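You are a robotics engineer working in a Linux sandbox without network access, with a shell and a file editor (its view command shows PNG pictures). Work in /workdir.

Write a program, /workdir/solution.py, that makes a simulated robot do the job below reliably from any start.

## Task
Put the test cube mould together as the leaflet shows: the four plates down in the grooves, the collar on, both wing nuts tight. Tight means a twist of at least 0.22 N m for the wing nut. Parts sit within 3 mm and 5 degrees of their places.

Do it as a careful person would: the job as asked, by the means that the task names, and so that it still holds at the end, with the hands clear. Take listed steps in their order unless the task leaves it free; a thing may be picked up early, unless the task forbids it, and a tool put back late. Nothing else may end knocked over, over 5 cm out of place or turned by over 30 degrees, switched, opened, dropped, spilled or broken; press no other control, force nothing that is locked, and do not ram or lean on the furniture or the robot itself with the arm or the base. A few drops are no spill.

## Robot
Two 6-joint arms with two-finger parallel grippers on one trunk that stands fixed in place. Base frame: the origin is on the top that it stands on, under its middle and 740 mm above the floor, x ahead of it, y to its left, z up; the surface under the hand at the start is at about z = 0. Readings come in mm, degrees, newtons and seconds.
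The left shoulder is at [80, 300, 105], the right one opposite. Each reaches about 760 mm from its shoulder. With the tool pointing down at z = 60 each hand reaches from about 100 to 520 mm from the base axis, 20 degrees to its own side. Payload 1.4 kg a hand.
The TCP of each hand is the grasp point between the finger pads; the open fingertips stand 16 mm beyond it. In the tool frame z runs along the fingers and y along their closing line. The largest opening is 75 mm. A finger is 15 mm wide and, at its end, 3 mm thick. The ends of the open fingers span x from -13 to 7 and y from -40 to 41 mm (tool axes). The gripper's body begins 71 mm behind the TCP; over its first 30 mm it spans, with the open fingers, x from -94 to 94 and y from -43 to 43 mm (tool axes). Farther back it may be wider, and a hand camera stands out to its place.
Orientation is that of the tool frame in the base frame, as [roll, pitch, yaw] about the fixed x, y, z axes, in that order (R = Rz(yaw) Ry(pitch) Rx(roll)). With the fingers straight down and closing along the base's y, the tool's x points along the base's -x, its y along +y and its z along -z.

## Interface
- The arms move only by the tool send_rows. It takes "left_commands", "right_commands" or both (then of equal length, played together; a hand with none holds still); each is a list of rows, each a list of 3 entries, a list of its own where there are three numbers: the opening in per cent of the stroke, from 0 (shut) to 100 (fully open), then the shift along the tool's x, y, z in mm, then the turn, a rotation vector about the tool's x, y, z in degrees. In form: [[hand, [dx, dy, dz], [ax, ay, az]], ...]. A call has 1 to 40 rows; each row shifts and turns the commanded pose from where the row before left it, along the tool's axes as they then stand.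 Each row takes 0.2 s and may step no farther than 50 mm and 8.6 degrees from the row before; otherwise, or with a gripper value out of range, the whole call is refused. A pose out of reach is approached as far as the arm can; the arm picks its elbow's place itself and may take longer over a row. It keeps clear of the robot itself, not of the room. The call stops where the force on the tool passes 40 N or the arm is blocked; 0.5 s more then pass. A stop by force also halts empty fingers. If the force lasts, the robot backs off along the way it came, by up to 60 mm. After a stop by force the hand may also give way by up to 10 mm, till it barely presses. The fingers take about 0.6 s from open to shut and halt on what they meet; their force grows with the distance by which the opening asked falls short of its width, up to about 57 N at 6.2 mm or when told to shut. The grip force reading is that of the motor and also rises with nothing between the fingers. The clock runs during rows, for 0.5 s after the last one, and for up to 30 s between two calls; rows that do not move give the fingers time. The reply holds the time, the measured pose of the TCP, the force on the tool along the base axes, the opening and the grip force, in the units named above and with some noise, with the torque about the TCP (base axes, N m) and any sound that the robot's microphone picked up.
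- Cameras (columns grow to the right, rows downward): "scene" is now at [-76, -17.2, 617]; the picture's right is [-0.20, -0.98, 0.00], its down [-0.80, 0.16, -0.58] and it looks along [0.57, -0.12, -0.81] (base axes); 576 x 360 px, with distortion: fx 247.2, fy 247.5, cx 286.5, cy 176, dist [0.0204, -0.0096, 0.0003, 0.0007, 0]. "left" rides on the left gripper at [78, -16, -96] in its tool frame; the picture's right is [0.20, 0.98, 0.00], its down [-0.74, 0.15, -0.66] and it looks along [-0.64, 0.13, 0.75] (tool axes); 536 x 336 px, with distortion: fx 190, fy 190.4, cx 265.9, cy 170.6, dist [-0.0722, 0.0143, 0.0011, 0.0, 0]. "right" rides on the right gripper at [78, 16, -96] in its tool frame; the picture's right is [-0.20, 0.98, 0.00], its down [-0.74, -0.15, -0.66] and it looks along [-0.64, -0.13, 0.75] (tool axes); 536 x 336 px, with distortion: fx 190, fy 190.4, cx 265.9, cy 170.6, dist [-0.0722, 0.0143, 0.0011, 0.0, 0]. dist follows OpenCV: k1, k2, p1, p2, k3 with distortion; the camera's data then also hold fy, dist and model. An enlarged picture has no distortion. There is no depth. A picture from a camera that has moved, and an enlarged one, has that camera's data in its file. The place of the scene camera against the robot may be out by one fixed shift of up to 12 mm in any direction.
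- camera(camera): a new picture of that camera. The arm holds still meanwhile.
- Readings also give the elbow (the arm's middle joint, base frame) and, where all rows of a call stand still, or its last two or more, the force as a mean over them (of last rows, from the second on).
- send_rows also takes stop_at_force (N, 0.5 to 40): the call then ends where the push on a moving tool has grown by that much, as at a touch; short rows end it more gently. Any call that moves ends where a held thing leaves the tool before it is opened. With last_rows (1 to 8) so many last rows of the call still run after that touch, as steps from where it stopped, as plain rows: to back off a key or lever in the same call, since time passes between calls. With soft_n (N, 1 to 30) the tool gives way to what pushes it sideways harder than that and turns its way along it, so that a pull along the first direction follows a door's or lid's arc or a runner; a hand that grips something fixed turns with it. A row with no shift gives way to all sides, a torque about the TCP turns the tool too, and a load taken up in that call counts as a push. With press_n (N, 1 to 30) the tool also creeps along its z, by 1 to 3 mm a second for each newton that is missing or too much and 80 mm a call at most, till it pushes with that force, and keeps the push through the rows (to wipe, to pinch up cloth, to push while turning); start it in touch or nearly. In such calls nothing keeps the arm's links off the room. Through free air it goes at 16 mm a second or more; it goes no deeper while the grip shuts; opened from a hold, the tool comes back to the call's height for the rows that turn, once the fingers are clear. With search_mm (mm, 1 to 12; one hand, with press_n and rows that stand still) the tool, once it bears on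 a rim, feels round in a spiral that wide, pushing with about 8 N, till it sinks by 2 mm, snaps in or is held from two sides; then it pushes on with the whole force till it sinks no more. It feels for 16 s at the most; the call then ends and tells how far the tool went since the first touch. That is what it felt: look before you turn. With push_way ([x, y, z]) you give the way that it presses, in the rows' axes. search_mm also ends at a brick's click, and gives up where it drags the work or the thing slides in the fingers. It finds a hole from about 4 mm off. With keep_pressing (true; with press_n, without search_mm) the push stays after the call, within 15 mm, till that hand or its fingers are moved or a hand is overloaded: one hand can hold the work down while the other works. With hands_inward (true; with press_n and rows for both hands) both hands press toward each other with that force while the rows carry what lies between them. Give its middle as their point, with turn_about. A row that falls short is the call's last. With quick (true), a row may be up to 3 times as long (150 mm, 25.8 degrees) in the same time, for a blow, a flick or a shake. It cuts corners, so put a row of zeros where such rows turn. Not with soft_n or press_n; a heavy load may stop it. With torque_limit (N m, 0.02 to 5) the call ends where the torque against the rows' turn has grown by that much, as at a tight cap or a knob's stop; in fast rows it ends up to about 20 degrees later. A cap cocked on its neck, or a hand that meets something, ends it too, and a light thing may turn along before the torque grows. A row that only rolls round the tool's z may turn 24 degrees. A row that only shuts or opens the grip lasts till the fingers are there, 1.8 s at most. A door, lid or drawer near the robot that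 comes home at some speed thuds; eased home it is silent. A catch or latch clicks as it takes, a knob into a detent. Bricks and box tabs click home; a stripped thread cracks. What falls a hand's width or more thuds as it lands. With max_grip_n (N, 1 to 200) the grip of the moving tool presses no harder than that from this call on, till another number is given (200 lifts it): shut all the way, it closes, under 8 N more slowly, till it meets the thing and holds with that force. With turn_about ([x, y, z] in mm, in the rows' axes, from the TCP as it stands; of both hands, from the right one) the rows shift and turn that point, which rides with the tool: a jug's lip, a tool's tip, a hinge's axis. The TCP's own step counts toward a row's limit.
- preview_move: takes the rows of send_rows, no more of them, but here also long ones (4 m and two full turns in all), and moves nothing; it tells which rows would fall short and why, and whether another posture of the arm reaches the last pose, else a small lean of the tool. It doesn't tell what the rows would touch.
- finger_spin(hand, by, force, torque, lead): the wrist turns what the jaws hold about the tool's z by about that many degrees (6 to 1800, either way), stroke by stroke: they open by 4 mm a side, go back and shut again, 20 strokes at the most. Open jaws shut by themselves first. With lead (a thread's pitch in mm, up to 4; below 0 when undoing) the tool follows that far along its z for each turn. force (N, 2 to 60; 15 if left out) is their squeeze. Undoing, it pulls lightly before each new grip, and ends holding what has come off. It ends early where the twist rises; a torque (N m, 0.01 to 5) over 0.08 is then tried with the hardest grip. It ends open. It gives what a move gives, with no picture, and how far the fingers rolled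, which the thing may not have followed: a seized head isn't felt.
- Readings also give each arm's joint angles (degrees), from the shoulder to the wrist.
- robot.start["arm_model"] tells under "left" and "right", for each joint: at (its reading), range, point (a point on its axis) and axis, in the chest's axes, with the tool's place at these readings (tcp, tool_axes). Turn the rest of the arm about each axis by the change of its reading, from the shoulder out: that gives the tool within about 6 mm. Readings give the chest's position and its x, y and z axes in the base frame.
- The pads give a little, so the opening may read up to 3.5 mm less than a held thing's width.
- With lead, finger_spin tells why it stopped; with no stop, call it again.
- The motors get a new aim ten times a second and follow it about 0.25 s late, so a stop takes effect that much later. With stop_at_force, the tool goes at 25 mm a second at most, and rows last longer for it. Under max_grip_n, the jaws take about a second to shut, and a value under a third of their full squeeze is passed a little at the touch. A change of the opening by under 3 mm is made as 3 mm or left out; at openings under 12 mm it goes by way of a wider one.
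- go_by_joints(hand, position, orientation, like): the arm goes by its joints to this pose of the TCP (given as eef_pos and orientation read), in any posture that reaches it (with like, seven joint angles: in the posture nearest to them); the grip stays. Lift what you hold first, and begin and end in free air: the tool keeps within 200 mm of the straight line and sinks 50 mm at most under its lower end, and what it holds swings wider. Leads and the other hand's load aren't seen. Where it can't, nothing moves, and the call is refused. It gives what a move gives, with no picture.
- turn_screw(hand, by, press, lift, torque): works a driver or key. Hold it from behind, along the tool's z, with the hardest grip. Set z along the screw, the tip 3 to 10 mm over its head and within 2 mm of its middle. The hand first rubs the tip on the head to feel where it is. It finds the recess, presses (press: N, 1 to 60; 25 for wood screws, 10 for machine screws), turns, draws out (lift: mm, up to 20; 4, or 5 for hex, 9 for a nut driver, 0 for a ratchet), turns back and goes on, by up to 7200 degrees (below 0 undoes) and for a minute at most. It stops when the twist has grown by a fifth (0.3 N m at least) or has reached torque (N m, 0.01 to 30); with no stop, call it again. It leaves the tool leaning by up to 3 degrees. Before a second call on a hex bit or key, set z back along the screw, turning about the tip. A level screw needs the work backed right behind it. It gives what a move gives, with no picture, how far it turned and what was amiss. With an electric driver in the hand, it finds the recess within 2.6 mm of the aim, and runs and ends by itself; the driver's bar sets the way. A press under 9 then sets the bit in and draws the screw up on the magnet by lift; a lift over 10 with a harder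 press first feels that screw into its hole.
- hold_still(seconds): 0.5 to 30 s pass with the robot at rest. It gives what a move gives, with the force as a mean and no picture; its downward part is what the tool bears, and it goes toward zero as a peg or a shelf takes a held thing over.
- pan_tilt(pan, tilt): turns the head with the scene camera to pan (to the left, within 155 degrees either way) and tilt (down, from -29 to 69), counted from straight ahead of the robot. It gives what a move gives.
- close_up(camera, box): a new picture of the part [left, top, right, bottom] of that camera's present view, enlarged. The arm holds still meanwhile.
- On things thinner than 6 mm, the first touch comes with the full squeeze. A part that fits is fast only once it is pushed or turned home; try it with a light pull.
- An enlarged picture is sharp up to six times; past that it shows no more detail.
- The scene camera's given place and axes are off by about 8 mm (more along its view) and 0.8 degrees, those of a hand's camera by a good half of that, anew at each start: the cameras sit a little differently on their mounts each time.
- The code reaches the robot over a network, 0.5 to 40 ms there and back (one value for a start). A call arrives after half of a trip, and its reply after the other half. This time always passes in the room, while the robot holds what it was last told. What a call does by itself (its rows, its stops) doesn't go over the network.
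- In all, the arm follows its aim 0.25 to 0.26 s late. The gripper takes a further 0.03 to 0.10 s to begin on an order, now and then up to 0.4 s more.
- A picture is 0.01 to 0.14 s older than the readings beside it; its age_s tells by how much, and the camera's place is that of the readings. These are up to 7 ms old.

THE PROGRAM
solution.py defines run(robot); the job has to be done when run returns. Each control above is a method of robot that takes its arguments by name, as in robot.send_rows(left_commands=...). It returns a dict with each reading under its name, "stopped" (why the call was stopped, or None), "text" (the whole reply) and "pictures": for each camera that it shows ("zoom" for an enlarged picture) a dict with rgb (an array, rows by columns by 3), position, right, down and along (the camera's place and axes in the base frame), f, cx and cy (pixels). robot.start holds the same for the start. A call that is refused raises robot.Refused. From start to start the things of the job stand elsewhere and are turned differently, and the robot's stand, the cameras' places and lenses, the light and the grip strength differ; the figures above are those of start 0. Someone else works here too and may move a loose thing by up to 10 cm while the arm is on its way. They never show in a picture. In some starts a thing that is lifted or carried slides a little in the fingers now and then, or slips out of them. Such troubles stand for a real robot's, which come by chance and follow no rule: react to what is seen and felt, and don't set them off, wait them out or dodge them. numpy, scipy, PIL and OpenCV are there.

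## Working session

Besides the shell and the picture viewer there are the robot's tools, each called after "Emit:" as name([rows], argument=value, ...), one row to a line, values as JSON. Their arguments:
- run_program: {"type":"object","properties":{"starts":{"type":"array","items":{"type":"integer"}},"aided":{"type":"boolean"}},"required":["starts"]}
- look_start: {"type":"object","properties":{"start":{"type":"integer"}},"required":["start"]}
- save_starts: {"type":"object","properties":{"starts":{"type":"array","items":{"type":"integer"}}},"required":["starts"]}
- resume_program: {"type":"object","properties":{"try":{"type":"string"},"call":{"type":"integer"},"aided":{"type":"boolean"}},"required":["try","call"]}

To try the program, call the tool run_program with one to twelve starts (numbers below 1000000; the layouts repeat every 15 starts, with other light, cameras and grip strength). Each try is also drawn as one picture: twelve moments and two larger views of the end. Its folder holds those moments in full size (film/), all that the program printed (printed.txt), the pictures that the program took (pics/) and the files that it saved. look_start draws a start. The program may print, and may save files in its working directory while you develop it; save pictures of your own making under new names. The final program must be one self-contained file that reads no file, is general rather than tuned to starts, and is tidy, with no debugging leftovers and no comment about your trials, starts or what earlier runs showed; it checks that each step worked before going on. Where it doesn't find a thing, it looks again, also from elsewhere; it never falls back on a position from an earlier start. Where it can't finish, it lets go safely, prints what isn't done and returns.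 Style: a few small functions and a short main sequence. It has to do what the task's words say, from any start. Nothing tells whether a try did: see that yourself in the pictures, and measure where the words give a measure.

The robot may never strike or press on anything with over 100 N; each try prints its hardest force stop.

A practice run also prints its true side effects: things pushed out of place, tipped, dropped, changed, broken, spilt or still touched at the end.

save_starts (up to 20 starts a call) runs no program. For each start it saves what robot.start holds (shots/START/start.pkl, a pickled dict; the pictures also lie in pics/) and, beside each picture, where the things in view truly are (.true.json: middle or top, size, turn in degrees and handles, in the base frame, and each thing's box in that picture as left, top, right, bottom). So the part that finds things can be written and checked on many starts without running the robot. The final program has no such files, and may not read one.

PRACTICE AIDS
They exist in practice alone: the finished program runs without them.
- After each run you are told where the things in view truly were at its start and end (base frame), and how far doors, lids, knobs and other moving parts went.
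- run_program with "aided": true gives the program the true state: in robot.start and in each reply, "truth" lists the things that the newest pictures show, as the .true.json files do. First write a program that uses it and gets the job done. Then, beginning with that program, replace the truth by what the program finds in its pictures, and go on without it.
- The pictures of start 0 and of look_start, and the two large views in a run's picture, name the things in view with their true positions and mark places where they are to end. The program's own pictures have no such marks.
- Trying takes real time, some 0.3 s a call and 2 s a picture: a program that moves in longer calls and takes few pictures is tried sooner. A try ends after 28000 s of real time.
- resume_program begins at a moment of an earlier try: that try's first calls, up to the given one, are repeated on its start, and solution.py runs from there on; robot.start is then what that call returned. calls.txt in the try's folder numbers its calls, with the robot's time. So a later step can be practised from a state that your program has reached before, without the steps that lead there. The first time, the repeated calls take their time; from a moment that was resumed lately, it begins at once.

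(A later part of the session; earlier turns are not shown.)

```bash
cd /workdir && ls && wc -l src/* && cat build.sh
```

```text
build.sh
dev.py
exp
fits.sh
mont.py
over.sh
pics
runs
shots
show.sh
solution.py
src
src_025
start0
tmp
    45 src/kin0.py
   149 src/p1_geometry.py
   149 src/p2_shapes.py
   292 src/p3_vision.py
   153 src/p4_things.py
   199 src/p5_arm.py
   133 src/p6_space.py
   298 src/p7_bench.py
   468 src/p8_handling.py
   106 src/p9_task.py
   155 src/shape0.py
  2147 total
#!/bin/bash
# build.sh            -> final solution; build.sh dbg [extra files appended after the debug layer]
cd /workdir
if [ "$1" = dbg ]; then shift; cat src/p[1-9]_*.py exp/debug.py "$@" > solution.py; else cat src/p[1-9]_*.py > solution.py; fi
python3 -c "import ast;ast.parse(open('/workdir/solution.py').read())" && wc -l solution.py
```

```bash
cd /workdir && cat src/p1_*.py src/p2_*.py
```

```text
"""Puts the test cube mould together: sides, cross plates, collar, wing nuts.

The hand cameras find every part by fitting its known shape to the edges in close-ups. Each
sighting also refines the arms' calibration. Lengths are in mm, angles in degrees, and poses
are 4 x 4 matrices in the base frame unless their name says otherwise.
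"""
from functools import cached_property, lru_cache
from itertools import product

import cv2
import numpy as np
from scipy.sparse.csgraph import dijkstra
from scipy.spatial import Delaunay
from scipy.spatial.distance import cdist
from scipy.spatial.transform import Rotation


class Trouble(Exception):
    """A step did not work out."""


# ---------------------------------------------------------------- geometry

def pose(position=(0, 0, 0), rotation=np.eye(3)):
    T = np.eye(4)
    T[:3, :3], T[:3, 3] = rotation, position
    return T


def shift(x=0, y=0, z=0):
    return pose((x, y, z))


def turn(x=0, y=0, z=0):
    """The pose turned by a rotation vector."""
    return pose(rotation=cv2.Rodrigues(np.radians([x, y, z], dtype=float))[0])


def rotvec(T):
    return np.degrees(Rotation.from_matrix(T[:3, :3]).as_rotvec())


def apply(T, points):
    return np.asarray(points, float) @ np.swapaxes(T[..., :3, :3], -1, -2) + (T[..., None, :3, 3] if T.ndim > 2 else T[:3, 3])


def nudge(T, step, about):
    """T shifted by step[:3] and turned by step[3:] about a point."""
    return pose(about + step[:3]) @ turn(*step[3:]) @ pose(-about) @ T


def difference(A, B, about):
    """The step with which nudge takes B to A."""
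    D = A @ inv(B)
    return np.r_[apply(D, about) - about, rotvec(D)]


def levelled(T, about):
    """T turned about a point so that its steepest axis stands exactly upright."""
    axis = T[:3, np.abs(T[2, :3]).argmax()]
    return nudge(T, np.r_[0, 0, 0, np.degrees(np.cross(axis * np.sign(axis[2]), (0, 0, 1)))], about)


def drawn_back(T, by):
    """One tool pose or many, moved upward by so much, but not along the line on which the fingers close."""
    closing, T = T[..., :3, 1], T.copy()
    T[..., :3, 3] += np.asarray(by)[..., None] * unit((0, 0, 1) - closing * closing[..., 2:])
    return T


def poses(positions, rotations):
    T = np.tile(np.eye(4), (len(rotations), 1, 1))
    T[:, :3, :3], T[:, :3, 3] = rotations.as_matrix(), positions
    return T


def facing_anywhere(chance, count):
    return Rotation.from_euler('z', chance.uniform(0, 2 * np.pi, (count, 1)))


def spread_of(sigmas, T=np.eye(4)):
    """The covariance of a step whose six parts have these uncertainties along the axes of T."""
    axes = np.kron(np.eye(2), T[:3, :3])
    return axes @ np.diag(np.square(sigmas)) @ axes.T


def spread_along(way):
    """The covariance of a shift that is uncertain by this vector alone."""
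    return np.pad(np.outer(way, way), (0, 3))


def unit(v):
    return v / (norm(v, axis=-1, keepdims=True) + 1e-12)


inv, norm = np.linalg.inv, np.linalg.norm


# ---------------------------------------------------------------- kinematics

MIRROR = {'left': 1, 'right': -1}
LOW = np.array([-148., -88, 2, -88, 2, -118])
HIGH = np.array([173., 118, 175, 88, 178, 118])
JOINT_AXIS = (2, 1, 1, 1, 0, 2)
JOINT_ZERO = np.array([0, 0, 90, 90, 90, 0])
JOINT_PLACE = ((0, 0, 0), (20, 0, 0), (0, 0, 264), (245, 0, 60), (0, 0, -73.9), (0, 0, 0))
TOOL = shift(-44, 0, -166.35) @ turn(y=180)


def joint_signs(hand):
    s = MIRROR[hand]
    return np.array([-s, 1, 1, 1, s, s])


def links(hand, q, height=0):
    """The frames of the six links and of the tool, for one posture or many."""
    angles = np.radians((q - JOINT_ZERO) * joint_signs(hand))
    frames = [shift(60, 300 * MIRROR[hand], 105 + height)]
    for j, axis in enumerate(JOINT_AXIS):
        T = np.tile(pose(JOINT_PLACE[j]), q.shape[:-1] + (1, 1))
        a, b = (axis + 1) % 3, (axis + 2) % 3
        T[..., a, a] = T[..., b, b] = np.cos(angles[..., j])
        T[..., b, a], T[..., a, b] = np.sin(angles[..., j]), -np.sin(angles[..., j])
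        frames.append(frames[-1] @ T)
    return frames[1:] + [frames[-1] @ TOOL]


def forward(hand, q):
    return links(hand, q)[-1]


def inverse(hand, T):
    """The posture for one tool pose or many; NaN where it is too far off."""
    W = shift(-60, -300 * MIRROR[hand], -105) @ T @ inv(TOOL)
    swing = np.arctan2(W[..., 1, 3], W[..., 0, 3])
    c, s = np.cos(swing)[..., None], np.sin(swing)[..., None]
    ahead, across = c * W[..., 0, :] + s * W[..., 1, :], c * W[..., 1, :] - s * W[..., 0, :]
    pitch = np.arctan2(ahead[..., 2], W[..., 2, 2])
    r, z = ahead[..., 3] - 20 + 73.9 * np.sin(pitch), W[..., 2, 3] + 73.9 * np.cos(pitch)
    upper, fore = 264, np.hypot(245, 60)
    with np.errstate(invalid='ignore'):
        bend = np.arccos((r**2 + z**2 - upper**2 - fore**2) / (2 * upper * fore))
    shoulder = np.arctan2(r, z) - np.arctan2(fore * np.sin(bend), upper + fore * np.cos(bend))
    elbow = bend - np.arctan2(245, 60)
    roll, spin = -np.arcsin(np.clip(across[..., 2], -1, 1)), np.arctan2(across[..., 0], across[..., 1])
    angles = np.stack([swing, shoulder, elbow, pitch - shoulder - elbow, roll, spin], -1)
    return np.degrees(angles) * joint_signs(hand) + JOINT_ZERO


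# ---------------------------------------------------------------- shapes

def arc(x, y, r, start=0, end=345, count=24):
    a = np.radians(np.linspace(start, end, count))
    return np.c_[x + r * np.cos(a), y + r * np.sin(a)]


def level(outline, z):
    return np.c_[outline, np.full(len(outline), float(z))]


def prism(outline, bottom, top, top_outline=None):
    return np.array([level(outline, bottom), level(outline if top_outline is None else top_outline, top)])


def rectangle(x0, x1, y0, y1):
    return np.array([(x0, y0), (x1, y0), (x1, y1), (x0, y1)], float)


def block(x0, x1, y0, y1, z0, z1):
    return prism(rectangle(x0, x1, y0, y1), z0, z1)


def both(solids, axis=0):
    """The solids and their mirror images."""
    return solids + [s * np.where(np.arange(3) == axis, -1, 1) for s in solids]


class Shape:
    """A union of convex prisms, with points spread along its edges and along the rims of its holes."""

    def __init__(self, solids, rims=(), spacing=2.):
        self.solids, self.rims = list(solids), list(rims)
        planes, edges = [], []
        for lo, hi in solids:
            lo2, hi2, middle = np.roll(lo, -1, 0), np.roll(hi, -1, 0), (lo + hi).mean(0) / 2
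            at = np.r_[(lo + lo2 + hi + hi2) / 4, [lo.mean(0), hi.mean(0)]]
            n = unit(np.r_[np.cross(hi2 - lo, hi - lo2), [np.cross(lo, lo2).sum(0), np.cross(hi, hi2).sum(0)]])
            n *= np.sign(((at - middle) * n).sum(1))[:, None]
            planes.append(np.c_[n, -(n * at).sum(1)])
            walls = n[:-2]
            edges += [(lo, lo2, walls, n[-2]), (hi, hi2, walls, n[-1]), (lo, hi, walls, np.roll(walls, 1, 0))]
        for rim in rims:
            up = unit(np.cross(rim, np.roll(rim, -1, 0)).sum(0))
            edges.append((rim, np.roll(rim, -1, 0), up, up))
        self.first = np.cumsum([0] + [len(p) for p in planes[:-1]])
        self.planes = np.concatenate(planes).astype(np.float32)
        a, b, n1, n2 = np.concatenate([np.broadcast_arrays(*e) for e in edges], 1)
        counts = np.ceil(norm(b - a, axis=1) / spacing).astype(int)
        a, b, n1, n2 = (np.repeat(v, counts, 0) for v in (a, b, n1, n2))
        P = a + (b - a) * np.concatenate([(np.arange(c) + .5) / c for c in counts])[:, None]
        sharp = ((n1 * n2).sum(1) < .75) | (n1 == n2).all(1)
        flush = self.contains(P + .2 * (n1 - n2)) != self.contains(P + .2 * (n2 - n1))
        real = ~(sharp & flush) & ~self.contains(P + .2 * (n1 + n2))
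        self.points, self.tangents = P[real], ((b - a) / np.repeat(counts, counts)[:, None])[real]
        self.normals, self.sharp = np.array([n1[real], n2[real]]), sharp[real]
        self.edge = np.repeat(np.arange(len(counts)), counts)[real]
        self.corners = np.concatenate([s.reshape(-1, 3) for s in solids])
        self.middle = (self.corners.min(0) + self.corners.max(0)) / 2

    def sample(self, count):
        return self.points[::len(self.points) // count + 1]

    def lowest(self, T):
        return apply(T, self.corners)[..., 2].min(-1)

    def heights(self, points):
        return np.float32(points) @ self.planes[:, :3].T + self.planes[:, 3]

    def contains(self, points):
        return (np.maximum.reduceat(self.heights(points), self.first, 1) < 0).any(1)

    def hides(self, points, eye, margin=-.05):
        """Which of the points the shape, grown by margin, hides from the eye (all in its own frame)."""
        near, far = self.heights(points) - margin, self.heights(eye) - margin
        cross = near / (near - far + 1e-9)
        enter, leave = np.where(near > 0, np.where(far > 0, 2, cross), 0), np.where(far > 0, cross, 1)
        return (np.maximum.reduceat(enter, self.first, 1) < np.minimum.reduceat(leave, self.first, 1)).any(1)

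    def visible(self, eye):
        """The indices of the edge points that show from the eye."""
        a, b = ((eye - self.points) * self.normals).sum(2) > 0
        k = np.flatnonzero((self.sharp & (a | b)) | (a != b))
        return k[~self.hides(self.points[k], eye)]


def joined(placed):
    """One shape out of (shape, pose) pairs."""
    return Shape([apply(T, s) for shape, T in placed for s in shape.solids],
                 [apply(T, r) for shape, T in placed for r in shape.rims])


FLOOR, WALL_TOP, COLLAR_TOP, STUD_TOP, PIN_TOP = 8, 58, 78, 87, 25
STUD_X, PIN_X, PIN_Y, GROOVES = 120, 103, 29.5, (-84, -28, 28, 84)


def base_shape():
    corners = ((1, 1), (-1, 1), (-1, -1), (1, -1))
    outline = np.concatenate([arc(129 * a, 47.2 * b, 8.6, 90 * k, 90 * k + 90, 5) for k, (a, b) in enumerate(corners)])
    pins = both([prism(arc(PIN_X, PIN_Y, 2.9), FLOOR, PIN_TOP - .4, arc(PIN_X, PIN_Y, 1.8))], 1)
    return Shape([prism(outline, 1.8, FLOOR)] + both(pins + [prism(arc(STUD_X, 0, 3.8), FLOOR, STUD_TOP)]))


def side_shape():
    """Stands along x with its grooves toward +y."""
    ends = [-94] + [x + d for x in GROOVES for d in (-3.3, 3.3)] + [94]
    lands = [block(a, b, 1.5, 4.5, .4, 49.8) for a, b in zip(ends[::2], ends[1::2])]
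    eye = prism(np.r_[[(93.7, -9.5)], arc(PIN_X, 0, 9.5, -90, 90, 9), [(93.7, 9.5)]], .4, 8)
    return Shape([block(-94, 94, -4.5, 1.5, .4, 49.8)] + lands + both([eye]),
                 [level(arc(x, 0, 3.55), 8) for x in (-PIN_X, PIN_X)], 1.5)


def collar_shape():
    ear = prism(np.r_[[(94, -20.3)], arc(STUD_X, 0, 12.9, -68, 68, 9), [(94, 20.3)]], 12.8, 19.7)
    return Shape(both([block(-94, 94, 25, 33.8, .8, 19.7)], 1) + both([block(81.3, 94, -25, 25, .8, 19.7), ear]),
                 [level(arc(x, 0, 4.35), 19.7) for x in (-STUD_X, STUD_X)])


def nut_shape():
    """Stands on its hub with the wings along x."""
    wing = [(6.7, 1.7), (14.1, 4.7), (19.5, 13.5), (19.5, 20.6), (16, 23.7), (10.9, 22.6), (6.7, 11.5)]
    return Shape([prism(arc(0, 0, 8), 0, 10.7, arc(0, 0, 7.5))] + both([prism(wing, -1.3, 1.3)[..., [0, 2, 1]]]),
                 [level(arc(0, 0, 5.2), 10.7), level(arc(0, 0, 5.2), 0)[::-1]], .8)


def finger_solids(opening):
    """Both fingers in the tool frame, in three sections from the tips back."""
    cuts = [level(rectangle(back, 7.1, opening / 2 + gap, opening / 2 + gap + thick), z) for z, back, gap, thick in
            ((16, -4.5, -.1, 3), (-10.9, -28.8, .75, 6.9), (-35, -50, 2.3, 15.2), (-66, -94, 3, 33))]
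    return both([np.array(pair) for pair in zip(cuts, cuts[1:])], 1)


@lru_cache(None)
def hand_shape(opening):
    return Shape(finger_solids(opening) + [block(-94, 6, -50, 50, -100, -62)], spacing=99)


PLATE_SHAPE = Shape([block(-27.4, 27.4, -2.9, 2.9, 5, 49.9),
                     prism(rectangle(-26.8, 26.8, -2.3, 2.3), .1, 5, rectangle(-27.4, 27.4, -2.9, 2.9))], spacing=1)
POSTS = Shape(base_shape().solids[1:], spacing=99)
RACK_SLOTS = [shift(x, 0, 4) @ turn(z=90) for x in (-66, -22, 22, 66)]
RACK_BODY = Shape([block(-82, 82, -30, 30, 0, 15), block(-104, 104, -14, 14, 0, 6)], spacing=99)
LEAFLET_SHAPE = Shape([prism([(-96, 0), (-95, 0), (55, 264), (54, 265)], -210, 210)[..., [2, 0, 1]]], spacing=8)
UPPER_ARM = Shape([block(-40, 40, -45, 45, -60, 290)], spacing=99)
FOREARM = Shape([block(-30, 290, -45, 45, -30, 100)], spacing=99)
TRUNK = Shape([prism(arc(0, 0, 55), 0, 70), prism(arc(0, 0, 28), 60, 640, arc(-130, 0, 28))]
              + both([block(20, 100, 195, 405, 0, 5), prism(arc(60, 300, 48), 0, 140)], 1), spacing=99)
```

```bash
cd /workdir && cat src/p3_*.py src/p4_*.py
```

```text
# ---------------------------------------------------------------- vision

TRUST = 2.  # how much an edge point of unit weight tells, per square pixel


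def doubt(surprise):
    """What a fit's score loses for lying off the guess by so many squared standard deviations."""
    return .03 * np.log1p(surprise / 10)


class View:
    """An undistorted picture, its camera's pose, and the robot's (shape, pose) pairs, the camera's own hand first."""

    def __init__(self, picture, T, own=()):
        self.rgb, self.T, self.own = picture['rgb'], T, list(own)
        self.f, self.centre = picture['f'], np.array([picture['cx'], picture['cy']])
        self.size = np.array(self.rgb.shape[1::-1])
        self.smooth = cv2.GaussianBlur(np.float32(self.rgb), (0, 0), .7)
        self.tone = np.log(self.smooth + 15) @ np.float32([[.3, 1.2, -.9], [.4, 0, 1.8], [.3, -1.2, -.9]])  # light, warm, green

    def project(self, points):
        X = (points - self.T[:3, 3]) @ self.T[:3, :3]
        return X[..., :2] / np.maximum(X[..., 2:], 1) * self.f + self.centre

    def beneath(self, pixel, z):
        """The point at height z, or the points at these heights, that a pixel shows."""
        ray = self.T[:3, :3] @ np.r_[(pixel - self.centre) / self.f, 1]
        return self.T[:3, 3] + np.multiply.outer((z - self.T[2, 3]) / min(ray[2], -.01), ray)

    def frames(self, pixels):
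        return ((pixels > 3) & (pixels < self.size - 4)).all(-1)

    def sample(self, image, pixels, border=cv2.BORDER_REPLICATE):
        return cv2.remap(image, np.float32(pixels), None, cv2.INTER_LINEAR, borderMode=border)

    @cached_property
    def edges(self):
        """How clearly each pixel lies on an edge, for eight directions."""
        gx, gy = (cv2.Sobel(self.tone, cv2.CV_32F, *d, scale=.25) for d in ((1, 0), (0, 1)))
        xx, yy, xy = (cv2.GaussianBlur((a * b).sum(2), (0, 0), .7) for a, b in ((gx, gx), (gy, gy), (gx, gy)))
        power, angle = np.hypot(xx - yy, 2 * xy), np.arctan2(2 * xy, xx - yy)
        maps = []
        for way in np.arange(8) * np.pi / 8:
            sides = [cv2.warpAffine(power, np.array([(1, 0, s * np.cos(way)), (0, 1, s * np.sin(way))]), power.shape[::-1]) for s in (-1, 1)]
            maps.append((power >= np.maximum(*sides)) * power / (power + .01) * np.maximum(np.cos(angle - 2 * way), 0)**2)
        return np.float32(maps)

    def edge_maps(self, blur):
        """How near each pixel is to an edge, for eight directions; the border stands for what is out of sight."""
        maps = self.edges.copy()
        for step in range(2 * blur):
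            around = cv2.getStructuringElement((cv2.MORPH_CROSS, cv2.MORPH_RECT)[step % 2], (3, 3))
            maps = np.maximum(maps, np.array([cv2.dilate(m, around) for m in maps]) * (1 - .6 / (blur + 1)))
        maps[:, [0, -1]] = maps[:, :, [0, -1]] = .25
        return maps

    @cached_property
    def blind(self):
        return self.cover(self.own[:1], 14) | self.cover(self.own[1:], 3)

    def cover(self, placed, grow=0):
        """The mask of the pixels that (shape, pose) pairs cover."""
        mask = np.zeros(self.rgb.shape[:2], np.uint8)
        for solid in (apply(T, s.reshape(-1, 3)) for shape, T in placed for s in shape.solids):
            ahead = solid[(solid - self.T[:3, 3]) @ self.T[:3, 2] > 5]
            if len(ahead) > 2:
                cv2.fillConvexPoly(mask, cv2.convexHull(np.int32(self.project(ahead).clip(-9e3, 9e3))), 1)
        return cv2.dilate(mask, np.ones((2 * grow + 1,) * 2, np.uint8)) > 0


def unhidden(points, eye, placed):
    shows = np.ones(len(points), bool)
    for shape, T in placed:
        shows[shows] = ~shape.hides(apply(inv(T), points[shows]), apply(inv(T), eye), .8)
    return shows


def seen_edges(view, shape, T, others):
    """The indices of the shape's edge points that show in the view."""
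    k = shape.visible(apply(inv(T), view.T[:3, 3]))
    k = k[view.frames(view.project(apply(T, shape.points[k])))]
    return k[unhidden(apply(T, shape.points[k]), view.T[:3, 3], view.own + others)]


def edge_pixels(view, shape, T, k):
    """Edge points in space and in the picture, the edges' normals in the picture, and the points' weights.

    The weights keep the long edges of a part from drowning out the short ones.
    """
    points = apply(T, shape.points[k])
    pixels = view.project(points)
    along = view.project(points + shape.tangents[k] @ T[:3, :3].T) - pixels
    lengths = np.minimum(norm(along, axis=1), 6)
    return points, pixels, unit(along)[:, ::-1] * (1, -1), lengths / np.sqrt(np.bincount(shape.edge[k], lengths)[shape.edge[k]] + 8)


def edge_offsets(view, pixels, normals, reach):
    """How far along each normal the likeliest edge of the picture lies, and how clear it is (0 to 1)."""
    steps = np.arange(-int(2 * reach) - 4, int(2 * reach) + 5)
    lines = pixels[:, None] + steps[:, None] * normals[:, None]
    along = normals[:, None, ::-1] * (1, -1)
    profiles = [np.mean([view.sample(image, lines + a * along) for a in (-3, -1.5, 0, 1.5, 3)], 0) for image in (view.smooth, view.tone)]
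    slope, contrast = (norm(profile[:, 2:] - profile[:, :-2], axis=2) for profile in profiles)
    before, peak, after, contrast = slope[:, :-2], slope[:, 1:-1], slope[:, 2:], contrast[:, 1:-1]
    at = steps[2:-2] + np.clip((before - after) / (2 * (before - 2 * peak + after) - 1e-9), -.5, .5)
    clear = contrast**2 / (contrast**2 + .12**2) * ((peak >= before) & (peak > after))
    best = np.arange(len(pixels)), (clear * np.sqrt(contrast) * np.exp(-.5 * (at / reach)**2)).argmax(1)
    return at[best], clear[best]


class Fit:
    """A shape's pose, moved from a start till its edges lie on those of the view.

    The pose is drawn toward guess, whose covariance is spread (a step as in nudge, about the
    shape's middle). score is the share of the edges that were found, extent how much edge shows.
    """

    def __init__(self, view, shape, others, start, guess, spread, reaches=(3, 2, 1.5, 1.5)):
        self.T, self.guess, self.score, self.extent, self.surprise = start, guess, 0., 0., 0.
        prior, about = inv(spread), apply(guess, shape.middle)
        for i, reach in enumerate(reaches):
            if i % 2 == 0:
                k = seen_edges(view, shape, self.T, others)
            if len(k) < 6:
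                return
            drift = difference(self.T, guess, about)
            J, shares, offsets, clear = self.measure(view, shape, k, about + drift[:3], reach)
            step = np.zeros(6)
            for scale in (reach, .6 * reach, .5 * reach):
                weights = TRUST * shares * clear / (1 + ((offsets - J @ step) / scale)**2)**2
                self.information = J.T @ (J * weights[:, None])
                step = np.linalg.solve(self.information + prior, J.T @ (weights * offsets) - prior @ drift)
            self.T = nudge(self.T, step, about + drift[:3])
        self.drift = drift + step
        self.surprise = self.drift @ prior @ self.drift
        self.score = np.average(clear * np.exp(-.5 * ((offsets - J @ step) / 1.3)**2), weights=shares)
        self.extent = shares.sum()

    def measure(self, view, shape, k, about, reach):
        points, pixels, normals, shares = edge_pixels(view, shape, self.T, k)
        X = (points - view.T[:3, 3]) @ view.T[:3, :3]
        gain = np.c_[normals, -(normals * X[:, :2]).sum(1) / X[:, 2]] * (view.f / X[:, 2:]) @ view.T[:3, :3].T
        return (np.c_[gain, np.radians(np.cross(points - about, gain))], shares, *edge_offsets(view, pixels, normals, reach))


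def search(view, shape, others, start, guess, spread):
    """Poses around the start in which the shape lies well on the picture's edges, by differential evolution."""
    chance, about = np.random.default_rng(0), apply(start, shape.middle)
    drift, prior = difference(start, guess, apply(guess, shape.middle)), inv(spread)
    steps = chance.multivariate_normal(np.zeros(6), spread, 3000) * chance.uniform(.1, 2.8, (3000, 1))
    T = start
    for blur, count in ((6, 300), (3, 200), (1, 100)):
        k = seen_edges(view, shape, T, others)
        if len(k) < 10:
            return []
        _, _, normals, shares = edge_pixels(view, shape, T, k)
        picks = np.searchsorted(np.cumsum(shares), (np.arange(200) + .5) / 200 * shares.sum())
        ways = np.round(np.arctan2(normals[picks, 1], normals[picks, 0]) * 8 / np.pi).astype(int) % 8
        points, maps = apply(start, shape.points[k[picks]]) - about, view.edge_maps(blur)

        def merits(steps):
            turned = points @ Rotation.from_rotvec(-steps[:, 3:], degrees=True).as_matrix()
            pixels = view.project(turned + (about + steps[:, None, :3]))
            u, v = np.clip(pixels + .5, 0, view.size - 1).astype(int).transpose(2, 0, 1)
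            return maps[ways, v, u].mean(1) - doubt((((steps + drift) @ prior) * (steps + drift)).sum(1))

        steps = steps[np.argsort(-merits(steps))[:count]]
        scores = merits(steps)
        for _ in range(20):
            a, b = steps[chance.integers(count, size=(2, count))]
            trials = steps + (a - b) * chance.uniform(.3, 1, (count, 1))**2
            trial_scores = merits(trials)
            steps, scores = np.where((trial_scores > scores)[:, None], trials, steps), np.maximum(scores, trial_scores)
        T = nudge(start, steps[scores.argmax()], about)
    found = []
    for step in steps[np.argsort(-scores)]:
        T = nudge(start, step, about)
        pixels = view.project(apply(T, shape.points[k[picks]]))
        if all(np.abs(pixels - other).max() > 4 for _, other in found):
            found.append((T, pixels))
    return [T for T, _ in found[:5]]


def best_fit(view, shape, others, guesses, spread, hints=()):
    """The best fit of a shape near any of the guesses, or near the hints where there are any."""
    fits = [Fit(view, shape, others, T, guess, spread) for guess in guesses for start in hints or [guess]
            for T in [start] + search(view, shape, others, start, guess, spread)]
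    most = max(fit.extent for fit in fits) + 1
    return max(fits, key=lambda fit: (fit.score - .15) * fit.extent / most - doubt(fit.surprise))


def tumbled(view, shape, patch, hidden, floors):
    """Poses in which the shape, lying anyhow on one of the floors, would fill a patch of the picture.

    hidden marks the pixels where something else may stand before it.
    """
    chance, count, points = np.random.default_rng(0), 6000, shape.sample(90) - shape.middle
    centre, rim = np.argwhere(patch).mean(0)[::-1], np.argwhere(patch > cv2.erode(patch, None))[:, ::-1]
    scale, size = view.f / norm(view.beneath(centre, 20) - view.T[:3, 3]), np.ptp(points[:, 0])
    outside = np.minimum(cv2.distanceTransform(1 - patch, cv2.DIST_L2, 3) / scale, np.float32(np.where(hidden, 3, 10)))

    def placed(turns, offsets, floors):
        turned = points @ Rotation.from_rotvec(-turns, degrees=True).as_matrix()
        middles = view.beneath(centre, floors - turned[..., 2].min(1)) + offsets
        pixels = np.float32(view.project(turned + middles[:, None]))
        bare = [np.square(pixels - np.float32(pixel)).sum(2).min(1) for pixel in rim[::len(rim) // 40 + 1]]
        return middles, view.sample(outside, pixels).mean(1) + np.minimum(np.sqrt(bare) / scale, 10).mean(0)

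    def shaken(turns, offsets, tilt, by):
        twists = Rotation.from_rotvec(chance.normal(size=turns.shape) * tilt, degrees=True)
        return (twists * Rotation.from_rotvec(turns, degrees=True)).as_rotvec(degrees=True), offsets + chance.normal(size=turns.shape) * (by, by, 0)

    square = facing_anywhere(chance, count) * Rotation.create_group('O')[chance.integers(24, size=count)]
    turns, offsets = shaken(square.as_rotvec(degrees=True), np.zeros((count, 3)), 40 * chance.random((count, 1))**2, size / 15)
    floors = chance.choice(floors, count)
    best = np.argsort(placed(turns, offsets, floors)[1])[:200]
    turns, offsets, floors = turns[best], offsets[best], floors[best]
    for by in np.geomspace(1, .2, 25):
        trial = shaken(turns, offsets, 8 * by, size / 20 * by)
        better = placed(*trial, floors)[1] < placed(turns, offsets, floors)[1]
        turns[better], offsets[better] = trial[0][better], trial[1][better]
    middles, misfits = placed(turns, offsets, floors)
    found = []
    for T in (poses(middles, Rotation.from_rotvec(turns, degrees=True)) @ pose(-shape.middle))[np.argsort(misfits)]:
        if all(np.abs(T[:3, :3].T @ other[:3, :3]).diagonal().min() < .97 or abs(T[2, 3] - other[2, 3]) > 60 for other in found):
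            found.append(T)
    return found[:10]


def colours(view, wood):
    """How much each pixel looks like each material (0 to 1), judged against the tone of the wood."""
    light, warm, green = np.moveaxis(view.tone - np.float32(wood), 2, 0)

    def ramp(value, zero, one):
        return np.clip((value - zero) / (one - zero), 0, 1)

    grey = ramp(warm, -.15, -.4) * ramp(green, .4, .25)
    paper = ramp(np.abs(light - .4), .3, .15) * ramp(np.abs(warm + .37), .22, .12) * ramp(np.abs(green), .22, .14)
    painted, brass = ramp(green, .25, .5), ramp(warm, .2, .45) * ramp(light, -.9, -.3)
    return {'metal': grey * ramp(light, -.8, -.4), 'green': painted, 'brass': brass, 'any': np.max([grey, painted, brass], 0),
            'paper': cv2.morphologyEx(paper, cv2.MORPH_CLOSE, np.ones((15, 15)))}


def wood_tone(view):
    """The tone of the bench top, or None where too little of it shows."""
    light, warm, green = np.moveaxis(view.tone, 2, 0)
    woody = (warm > .33) & (warm < .9) & (np.abs(green - .1) < .15) & (light > 4.4)
    return np.median(view.tone[woody], 0) if woody.mean() > .05 else None


def grid(xs, ys, zs):
    return np.stack(np.meshgrid(xs, ys, zs), -1).reshape(-1, 3).astype(float)


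class Pattern:
    """How a part in one resting pose shows: points that have its colour, and points around that have not."""

    def __init__(self, colour, inside, outside, cell, rest=np.eye(4)):
        self.colour, self.cell, self.rest = colour, cell, rest
        self.marks = ((inside, 1 / len(inside)), (outside, -1.6 / len(outside)))
        self.pad = int(norm(outside[:, :2], axis=1).max() / cell) + 2
        span = 180 if np.allclose(inside[:, :2].mean(0), 0, atol=.5) else 360
        self.yaws = np.arange(0, span, np.clip(np.degrees(1.2 / self.pad), 3, 15))

    @classmethod
    def of(cls, colour, shape, z, cell, gap, rest=np.eye(4)):
        """The pattern of the shape's outline from above, taken to lie at height z."""
        half = np.abs(apply(rest, shape.points)[:, :2]).max(0)
        points = grid(*(np.arange(-n, n + 1) * cell for n in (half + gap) // cell + 2), [z])
        below, eye = apply(inv(rest), points - (0, 0, 99)), apply(inv(rest), (0, 0, 1e5))
        solid, near, far = (shape.hides(below, eye, margin) for margin in (0, gap, gap + cell))
        inside, outside = points[solid], points[far & ~near]
        return cls(colour, inside[::len(inside) // 100 + 1], outside[::len(outside) // 100 + 1], cell, rest)

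    def spot(self, view, image, centre, reach, least=.3):
        """Where on the bench, within reach of centre, the pattern shows: (score, pose) pairs."""
        count = int(reach / self.cell) + self.pad
        ticks = np.arange(-count, count + 1) * self.cell
        ground = np.stack(np.meshgrid(ticks + centre[0], ticks + centre[1], [0]), -1)[:, :, 0]
        image = np.float32(np.where(view.blind, 0, image - .15))
        layers = [(points[points[:, 2] == z], view.sample(image * weight, view.project(ground + (0, 0, z)), cv2.BORDER_CONSTANT))
                  for points, weight in self.marks for z in np.unique(points[:, 2])]
        size = len(ticks) - 2 * self.pad
        best, best_yaw = np.full((size, size), -1, np.float32), np.zeros((size, size))
        for yaw in self.yaws:
            score = np.full((size, size), -.1, np.float32)
            for points, layer in layers:
                for u, v in np.round(apply(turn(z=yaw), points)[:, :2] / self.cell).astype(int) + self.pad:
                    score += layer[v:v + size, u:u + size]
            best_yaw[score > best], best = yaw, np.maximum(score, best)
        peaks = np.argwhere((best > least) & (best == cv2.dilate(best, np.ones((13, 13)))))
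        return [(best[v, u], pose(ground[v + self.pad, u + self.pad]) @ turn(z=best_yaw[v, u]) @ self.rest) for v, u in peaks]
# ---------------------------------------------------------------- the things on the bench

TOUCH = np.array([1.5, 0, 12])  # the point between the pads that takes hold
HALF_TURN = turn(z=180)
NUT_SPAN = 39


class Grasp:
    """A hold on a part: the fingers come down the z of a frame and close along its y, leaning about that line.

    T is the tool's pose in the part's frame; seats tells whether the part can be put in its place so.
    """

    def __init__(self, frame, lean, width, room, cost, seats):
        self.T = frame @ turn(y=180 + lean) @ pose(-TOUCH)
        self.width, self.opening, self.cost, self.seats = width, min(width + room, 75), cost + abs(lean) / 30, seats


def grasps(frame, leans, width, room, cost=0., seats=False, thin=False):
    """Grasps both ways round. On a thin part a leaning hand keeps its lowest corner at the same depth."""
    return [Grasp(frame @ shift(z=thin * abs(lean) / 12) @ way, lean, width, room, cost, seats)
            for way in (np.eye(4), HALF_TURN) for lean in leans]


LEANS = (0, -13, 13, -26, 26, -39)
WING_TIPS, HUB = shift(z=17) @ turn(z=90), shift(z=9)


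def side_grasps():
    """By its faces from the top, and for one that has fallen over, across its height."""
    across = [shift(x, 0, 25) @ turn(x=roll) @ shift(z=1.5) for x in (-22, 22) for roll in (-90, 90)]
    return grasps(shift(z=29), LEANS, 9, 22, 0, True) + [g for T in across for g in grasps(T, (0, -21, 21), 50, 14, 1, thin=True)]


def plate_grasps():
    """By its faces from the top, and for one that has fallen, by its faces or edges from all round."""
    found, middle = grasps(shift(z=36), LEANS, 6, 18, 0, True), shift(z=25)
    for angle in (-90, 90, 180):
        found += grasps(middle @ turn(y=angle) @ shift(z=13), (0, -26, 26), 6, 16, 1)
    for width, T in ((55, middle @ turn(z=90)), (50, middle @ turn(x=90) @ turn(y=90))):
        for angle in (0, 180):
            found += grasps(T @ turn(y=angle) @ shift(z=15), (0, -26, 26), width, 11, 2)
            found += grasps(T @ turn(y=angle + 90) @ shift(z=2), (0, -21, 21, -42, 42), width, 11, 1, thin=True)
    return found


class Kind:
    """What the parts of one sort have in common.

    count is how many have to be found, depth how far the fingers reach down them, wobble how far
    from level they may seem to rest, and rests the poses in which they may be set down.
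    """

    def __init__(self, name, count, colour, shape, pattern, holds=(), depth=0, wobble=.2, rests=(np.eye(4),)):
        self.name, self.count, self.colour, self.shape, self.pattern = name, count, colour, shape, pattern
        self.grasps, self.depth, self.wobble, self.rests = holds, depth, wobble, np.array(rests)
        self.length = np.ptp(shape.corners[:, 0])


def slope(xs, zs):
    return grid(xs, [0], zs) @ np.array([(1, 0, 0), (0, 1, 0), (0, 150 / 265, 1)]) - (0, 96, 0)


def make_kinds():
    base, side, collar, nut = base_shape(), side_shape(), collar_shape(), nut_shape()
    along, across, page = np.linspace(-90, 90, 25), np.linspace(-24, 24, 7), (15, 90, 170, 250)
    return (
        Kind('base', 1, 'dark', base, Pattern.of('any', base, FLOOR, 6, 8)),
        Kind('side', 2, 'metal', side, Pattern('metal', grid(along, [-1.5, 1.5], [50]), grid(along, [-12, 12], [50]), 3), side_grasps(), 25),
        Kind('rack', 1, 'metal', joined([(PLATE_SHAPE, T) for T in RACK_SLOTS]), Pattern(
            'brass', grid([-66, -22, 22, 66], across, [36, 52]), np.r_[grid(along, [-50, 50], [44]), grid([-100, 100], across, [44])], 3)),
        Kind('plate', 0, 'brass', PLATE_SHAPE, None, plate_grasps(), 19, .6),
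        Kind('collar', 1, 'green', collar, Pattern.of('green', collar, 18, 4, 8),
             grasps(shift(z=8), LEANS, 68, 7, 0, True) + [g for y in (-29.5, 29.5) for g in grasps(shift(0, y, 8), LEANS, 9, 22, 2)], 17),
        Kind('nut', 2, 'metal', nut, Pattern.of('metal', nut, 8, 2.5, 5, shift(0, 12, 8) @ turn(x=90)),
             grasps(WING_TIPS, range(-130, 131, 13), NUT_SPAN, 13, 0, True) + grasps(HUB, LEANS, 16, 16, 1, True), 14, 2,
             [turn(x=tilt) for tilt in (0, 16, 28, 28, 90)]),
        Kind('leaflet', 1, 'paper', LEAFLET_SHAPE, Pattern('paper', slope(np.linspace(-195, 195, 14), page), np.r_[
            slope(np.linspace(-195, 195, 10), (-30, 290)), slope((-235, 235), page)], 10)))


BASE, SIDE, RACK, PLATE, COLLAR, NUT, LEAFLET = KINDS = make_kinds()


class Thing:
    def __init__(self, kind, T=np.eye(4)):
        self.kind, self.shape, self.T = kind, kind.shape, T
        self.sure, self.evidence = True, 0  # whether it is known which way round it stands, and how surely
        self.tries = np.zeros((2, len(kind.grasps)))  # for each arm and grasp
        self.place, self.stalls = None, 0  # for a nut on its stud: its pose against the mould, and how often running it stalled

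    @property
    def middle(self):
        return apply(self.T, self.shape.middle)

    @property
    def level(self):
        """Its pose without a tilt that is small enough to be an error; for a nut that has rolled a little, with level wings."""
        T, x = levelled(self.T, self.middle), self.T[:3, 0]
        if self.kind is NUT and abs(x[2]) < .5:
            return nudge(self.T, np.r_[0, 0, 0, np.degrees(np.cross(x, unit(x * (1, 1, 0))))], self.middle)
        return T if norm(rotvec(inv(T) @ self.T)) < 3.5 else self.T

    def adjust(self, step):
        self.T = nudge(self.T, step, self.middle)

    def resting(self, across, yaw):
        """The covariance of its pose where it rests on something."""
        wobble = self.kind.wobble
        return spread_of((across, across, .3 + wobble / 4, wobble, wobble, yaw)) + spread_of((0, 0, 0, 0, 0, 6 * (self.kind is NUT)), self.T)


class Estimate:
    """A Kalman filter over the calibrations of the arms and the poses of the things."""
    UNMODELLED = spread_of((.25, .25, .4, .12, .12, .06))

    def __init__(self):
        self.spread, self.slots, self.postures = np.zeros((0, 0)), {}, {}

    def reset(self, member, spread):
        if member not in self.slots:
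            self.slots[member] = len(self.spread) + np.arange(len(spread))
            self.spread = np.pad(self.spread, (0, len(spread)))
        k = self.slots[member]
        self.spread[k] = self.spread[:, k] = 0
        self.spread[np.ix_(k, k)] = spread

    def fade(self, arm):
        """Forgets the arm's local offsets as far as it has moved since it last looked."""
        q, k = arm.posture(), self.slots[arm][12:]
        kept = np.exp(-np.square((q - self.postures.get(arm, q)) / 45).sum())
        self.postures[arm] = q
        arm.calibration[12:] *= kept
        self.spread[k] *= kept
        self.spread[:, k] *= kept
        self.spread[k, k] += (1 - kept**2) * arm.LOCAL**2

    def expect(self, arm, thing):
        """How the pose in which the arm's camera sees the thing depends on the state, and its covariance."""
        H, eye = np.zeros((6, len(self.spread))), arm.eye()
        H[:, self.slots[thing]] = np.eye(6)
        for k, change in zip(self.slots[arm], .01 * np.eye(len(arm.calibration))):
            H[:, k] = difference(eye, arm.eye(change), thing.middle) / .01
        return H, H @ self.spread @ H.T + self.UNMODELLED

    def absorb(self, arm, thing, fit):
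        H, S = self.expect(arm, thing)
        gain = self.spread @ H.T @ inv(S)
        self.spread -= gain @ (S - inv(inv(S) + fit.information)) @ gain.T
        for member, k in self.slots.items():
            member.adjust(gain[k] @ fit.drift)
```

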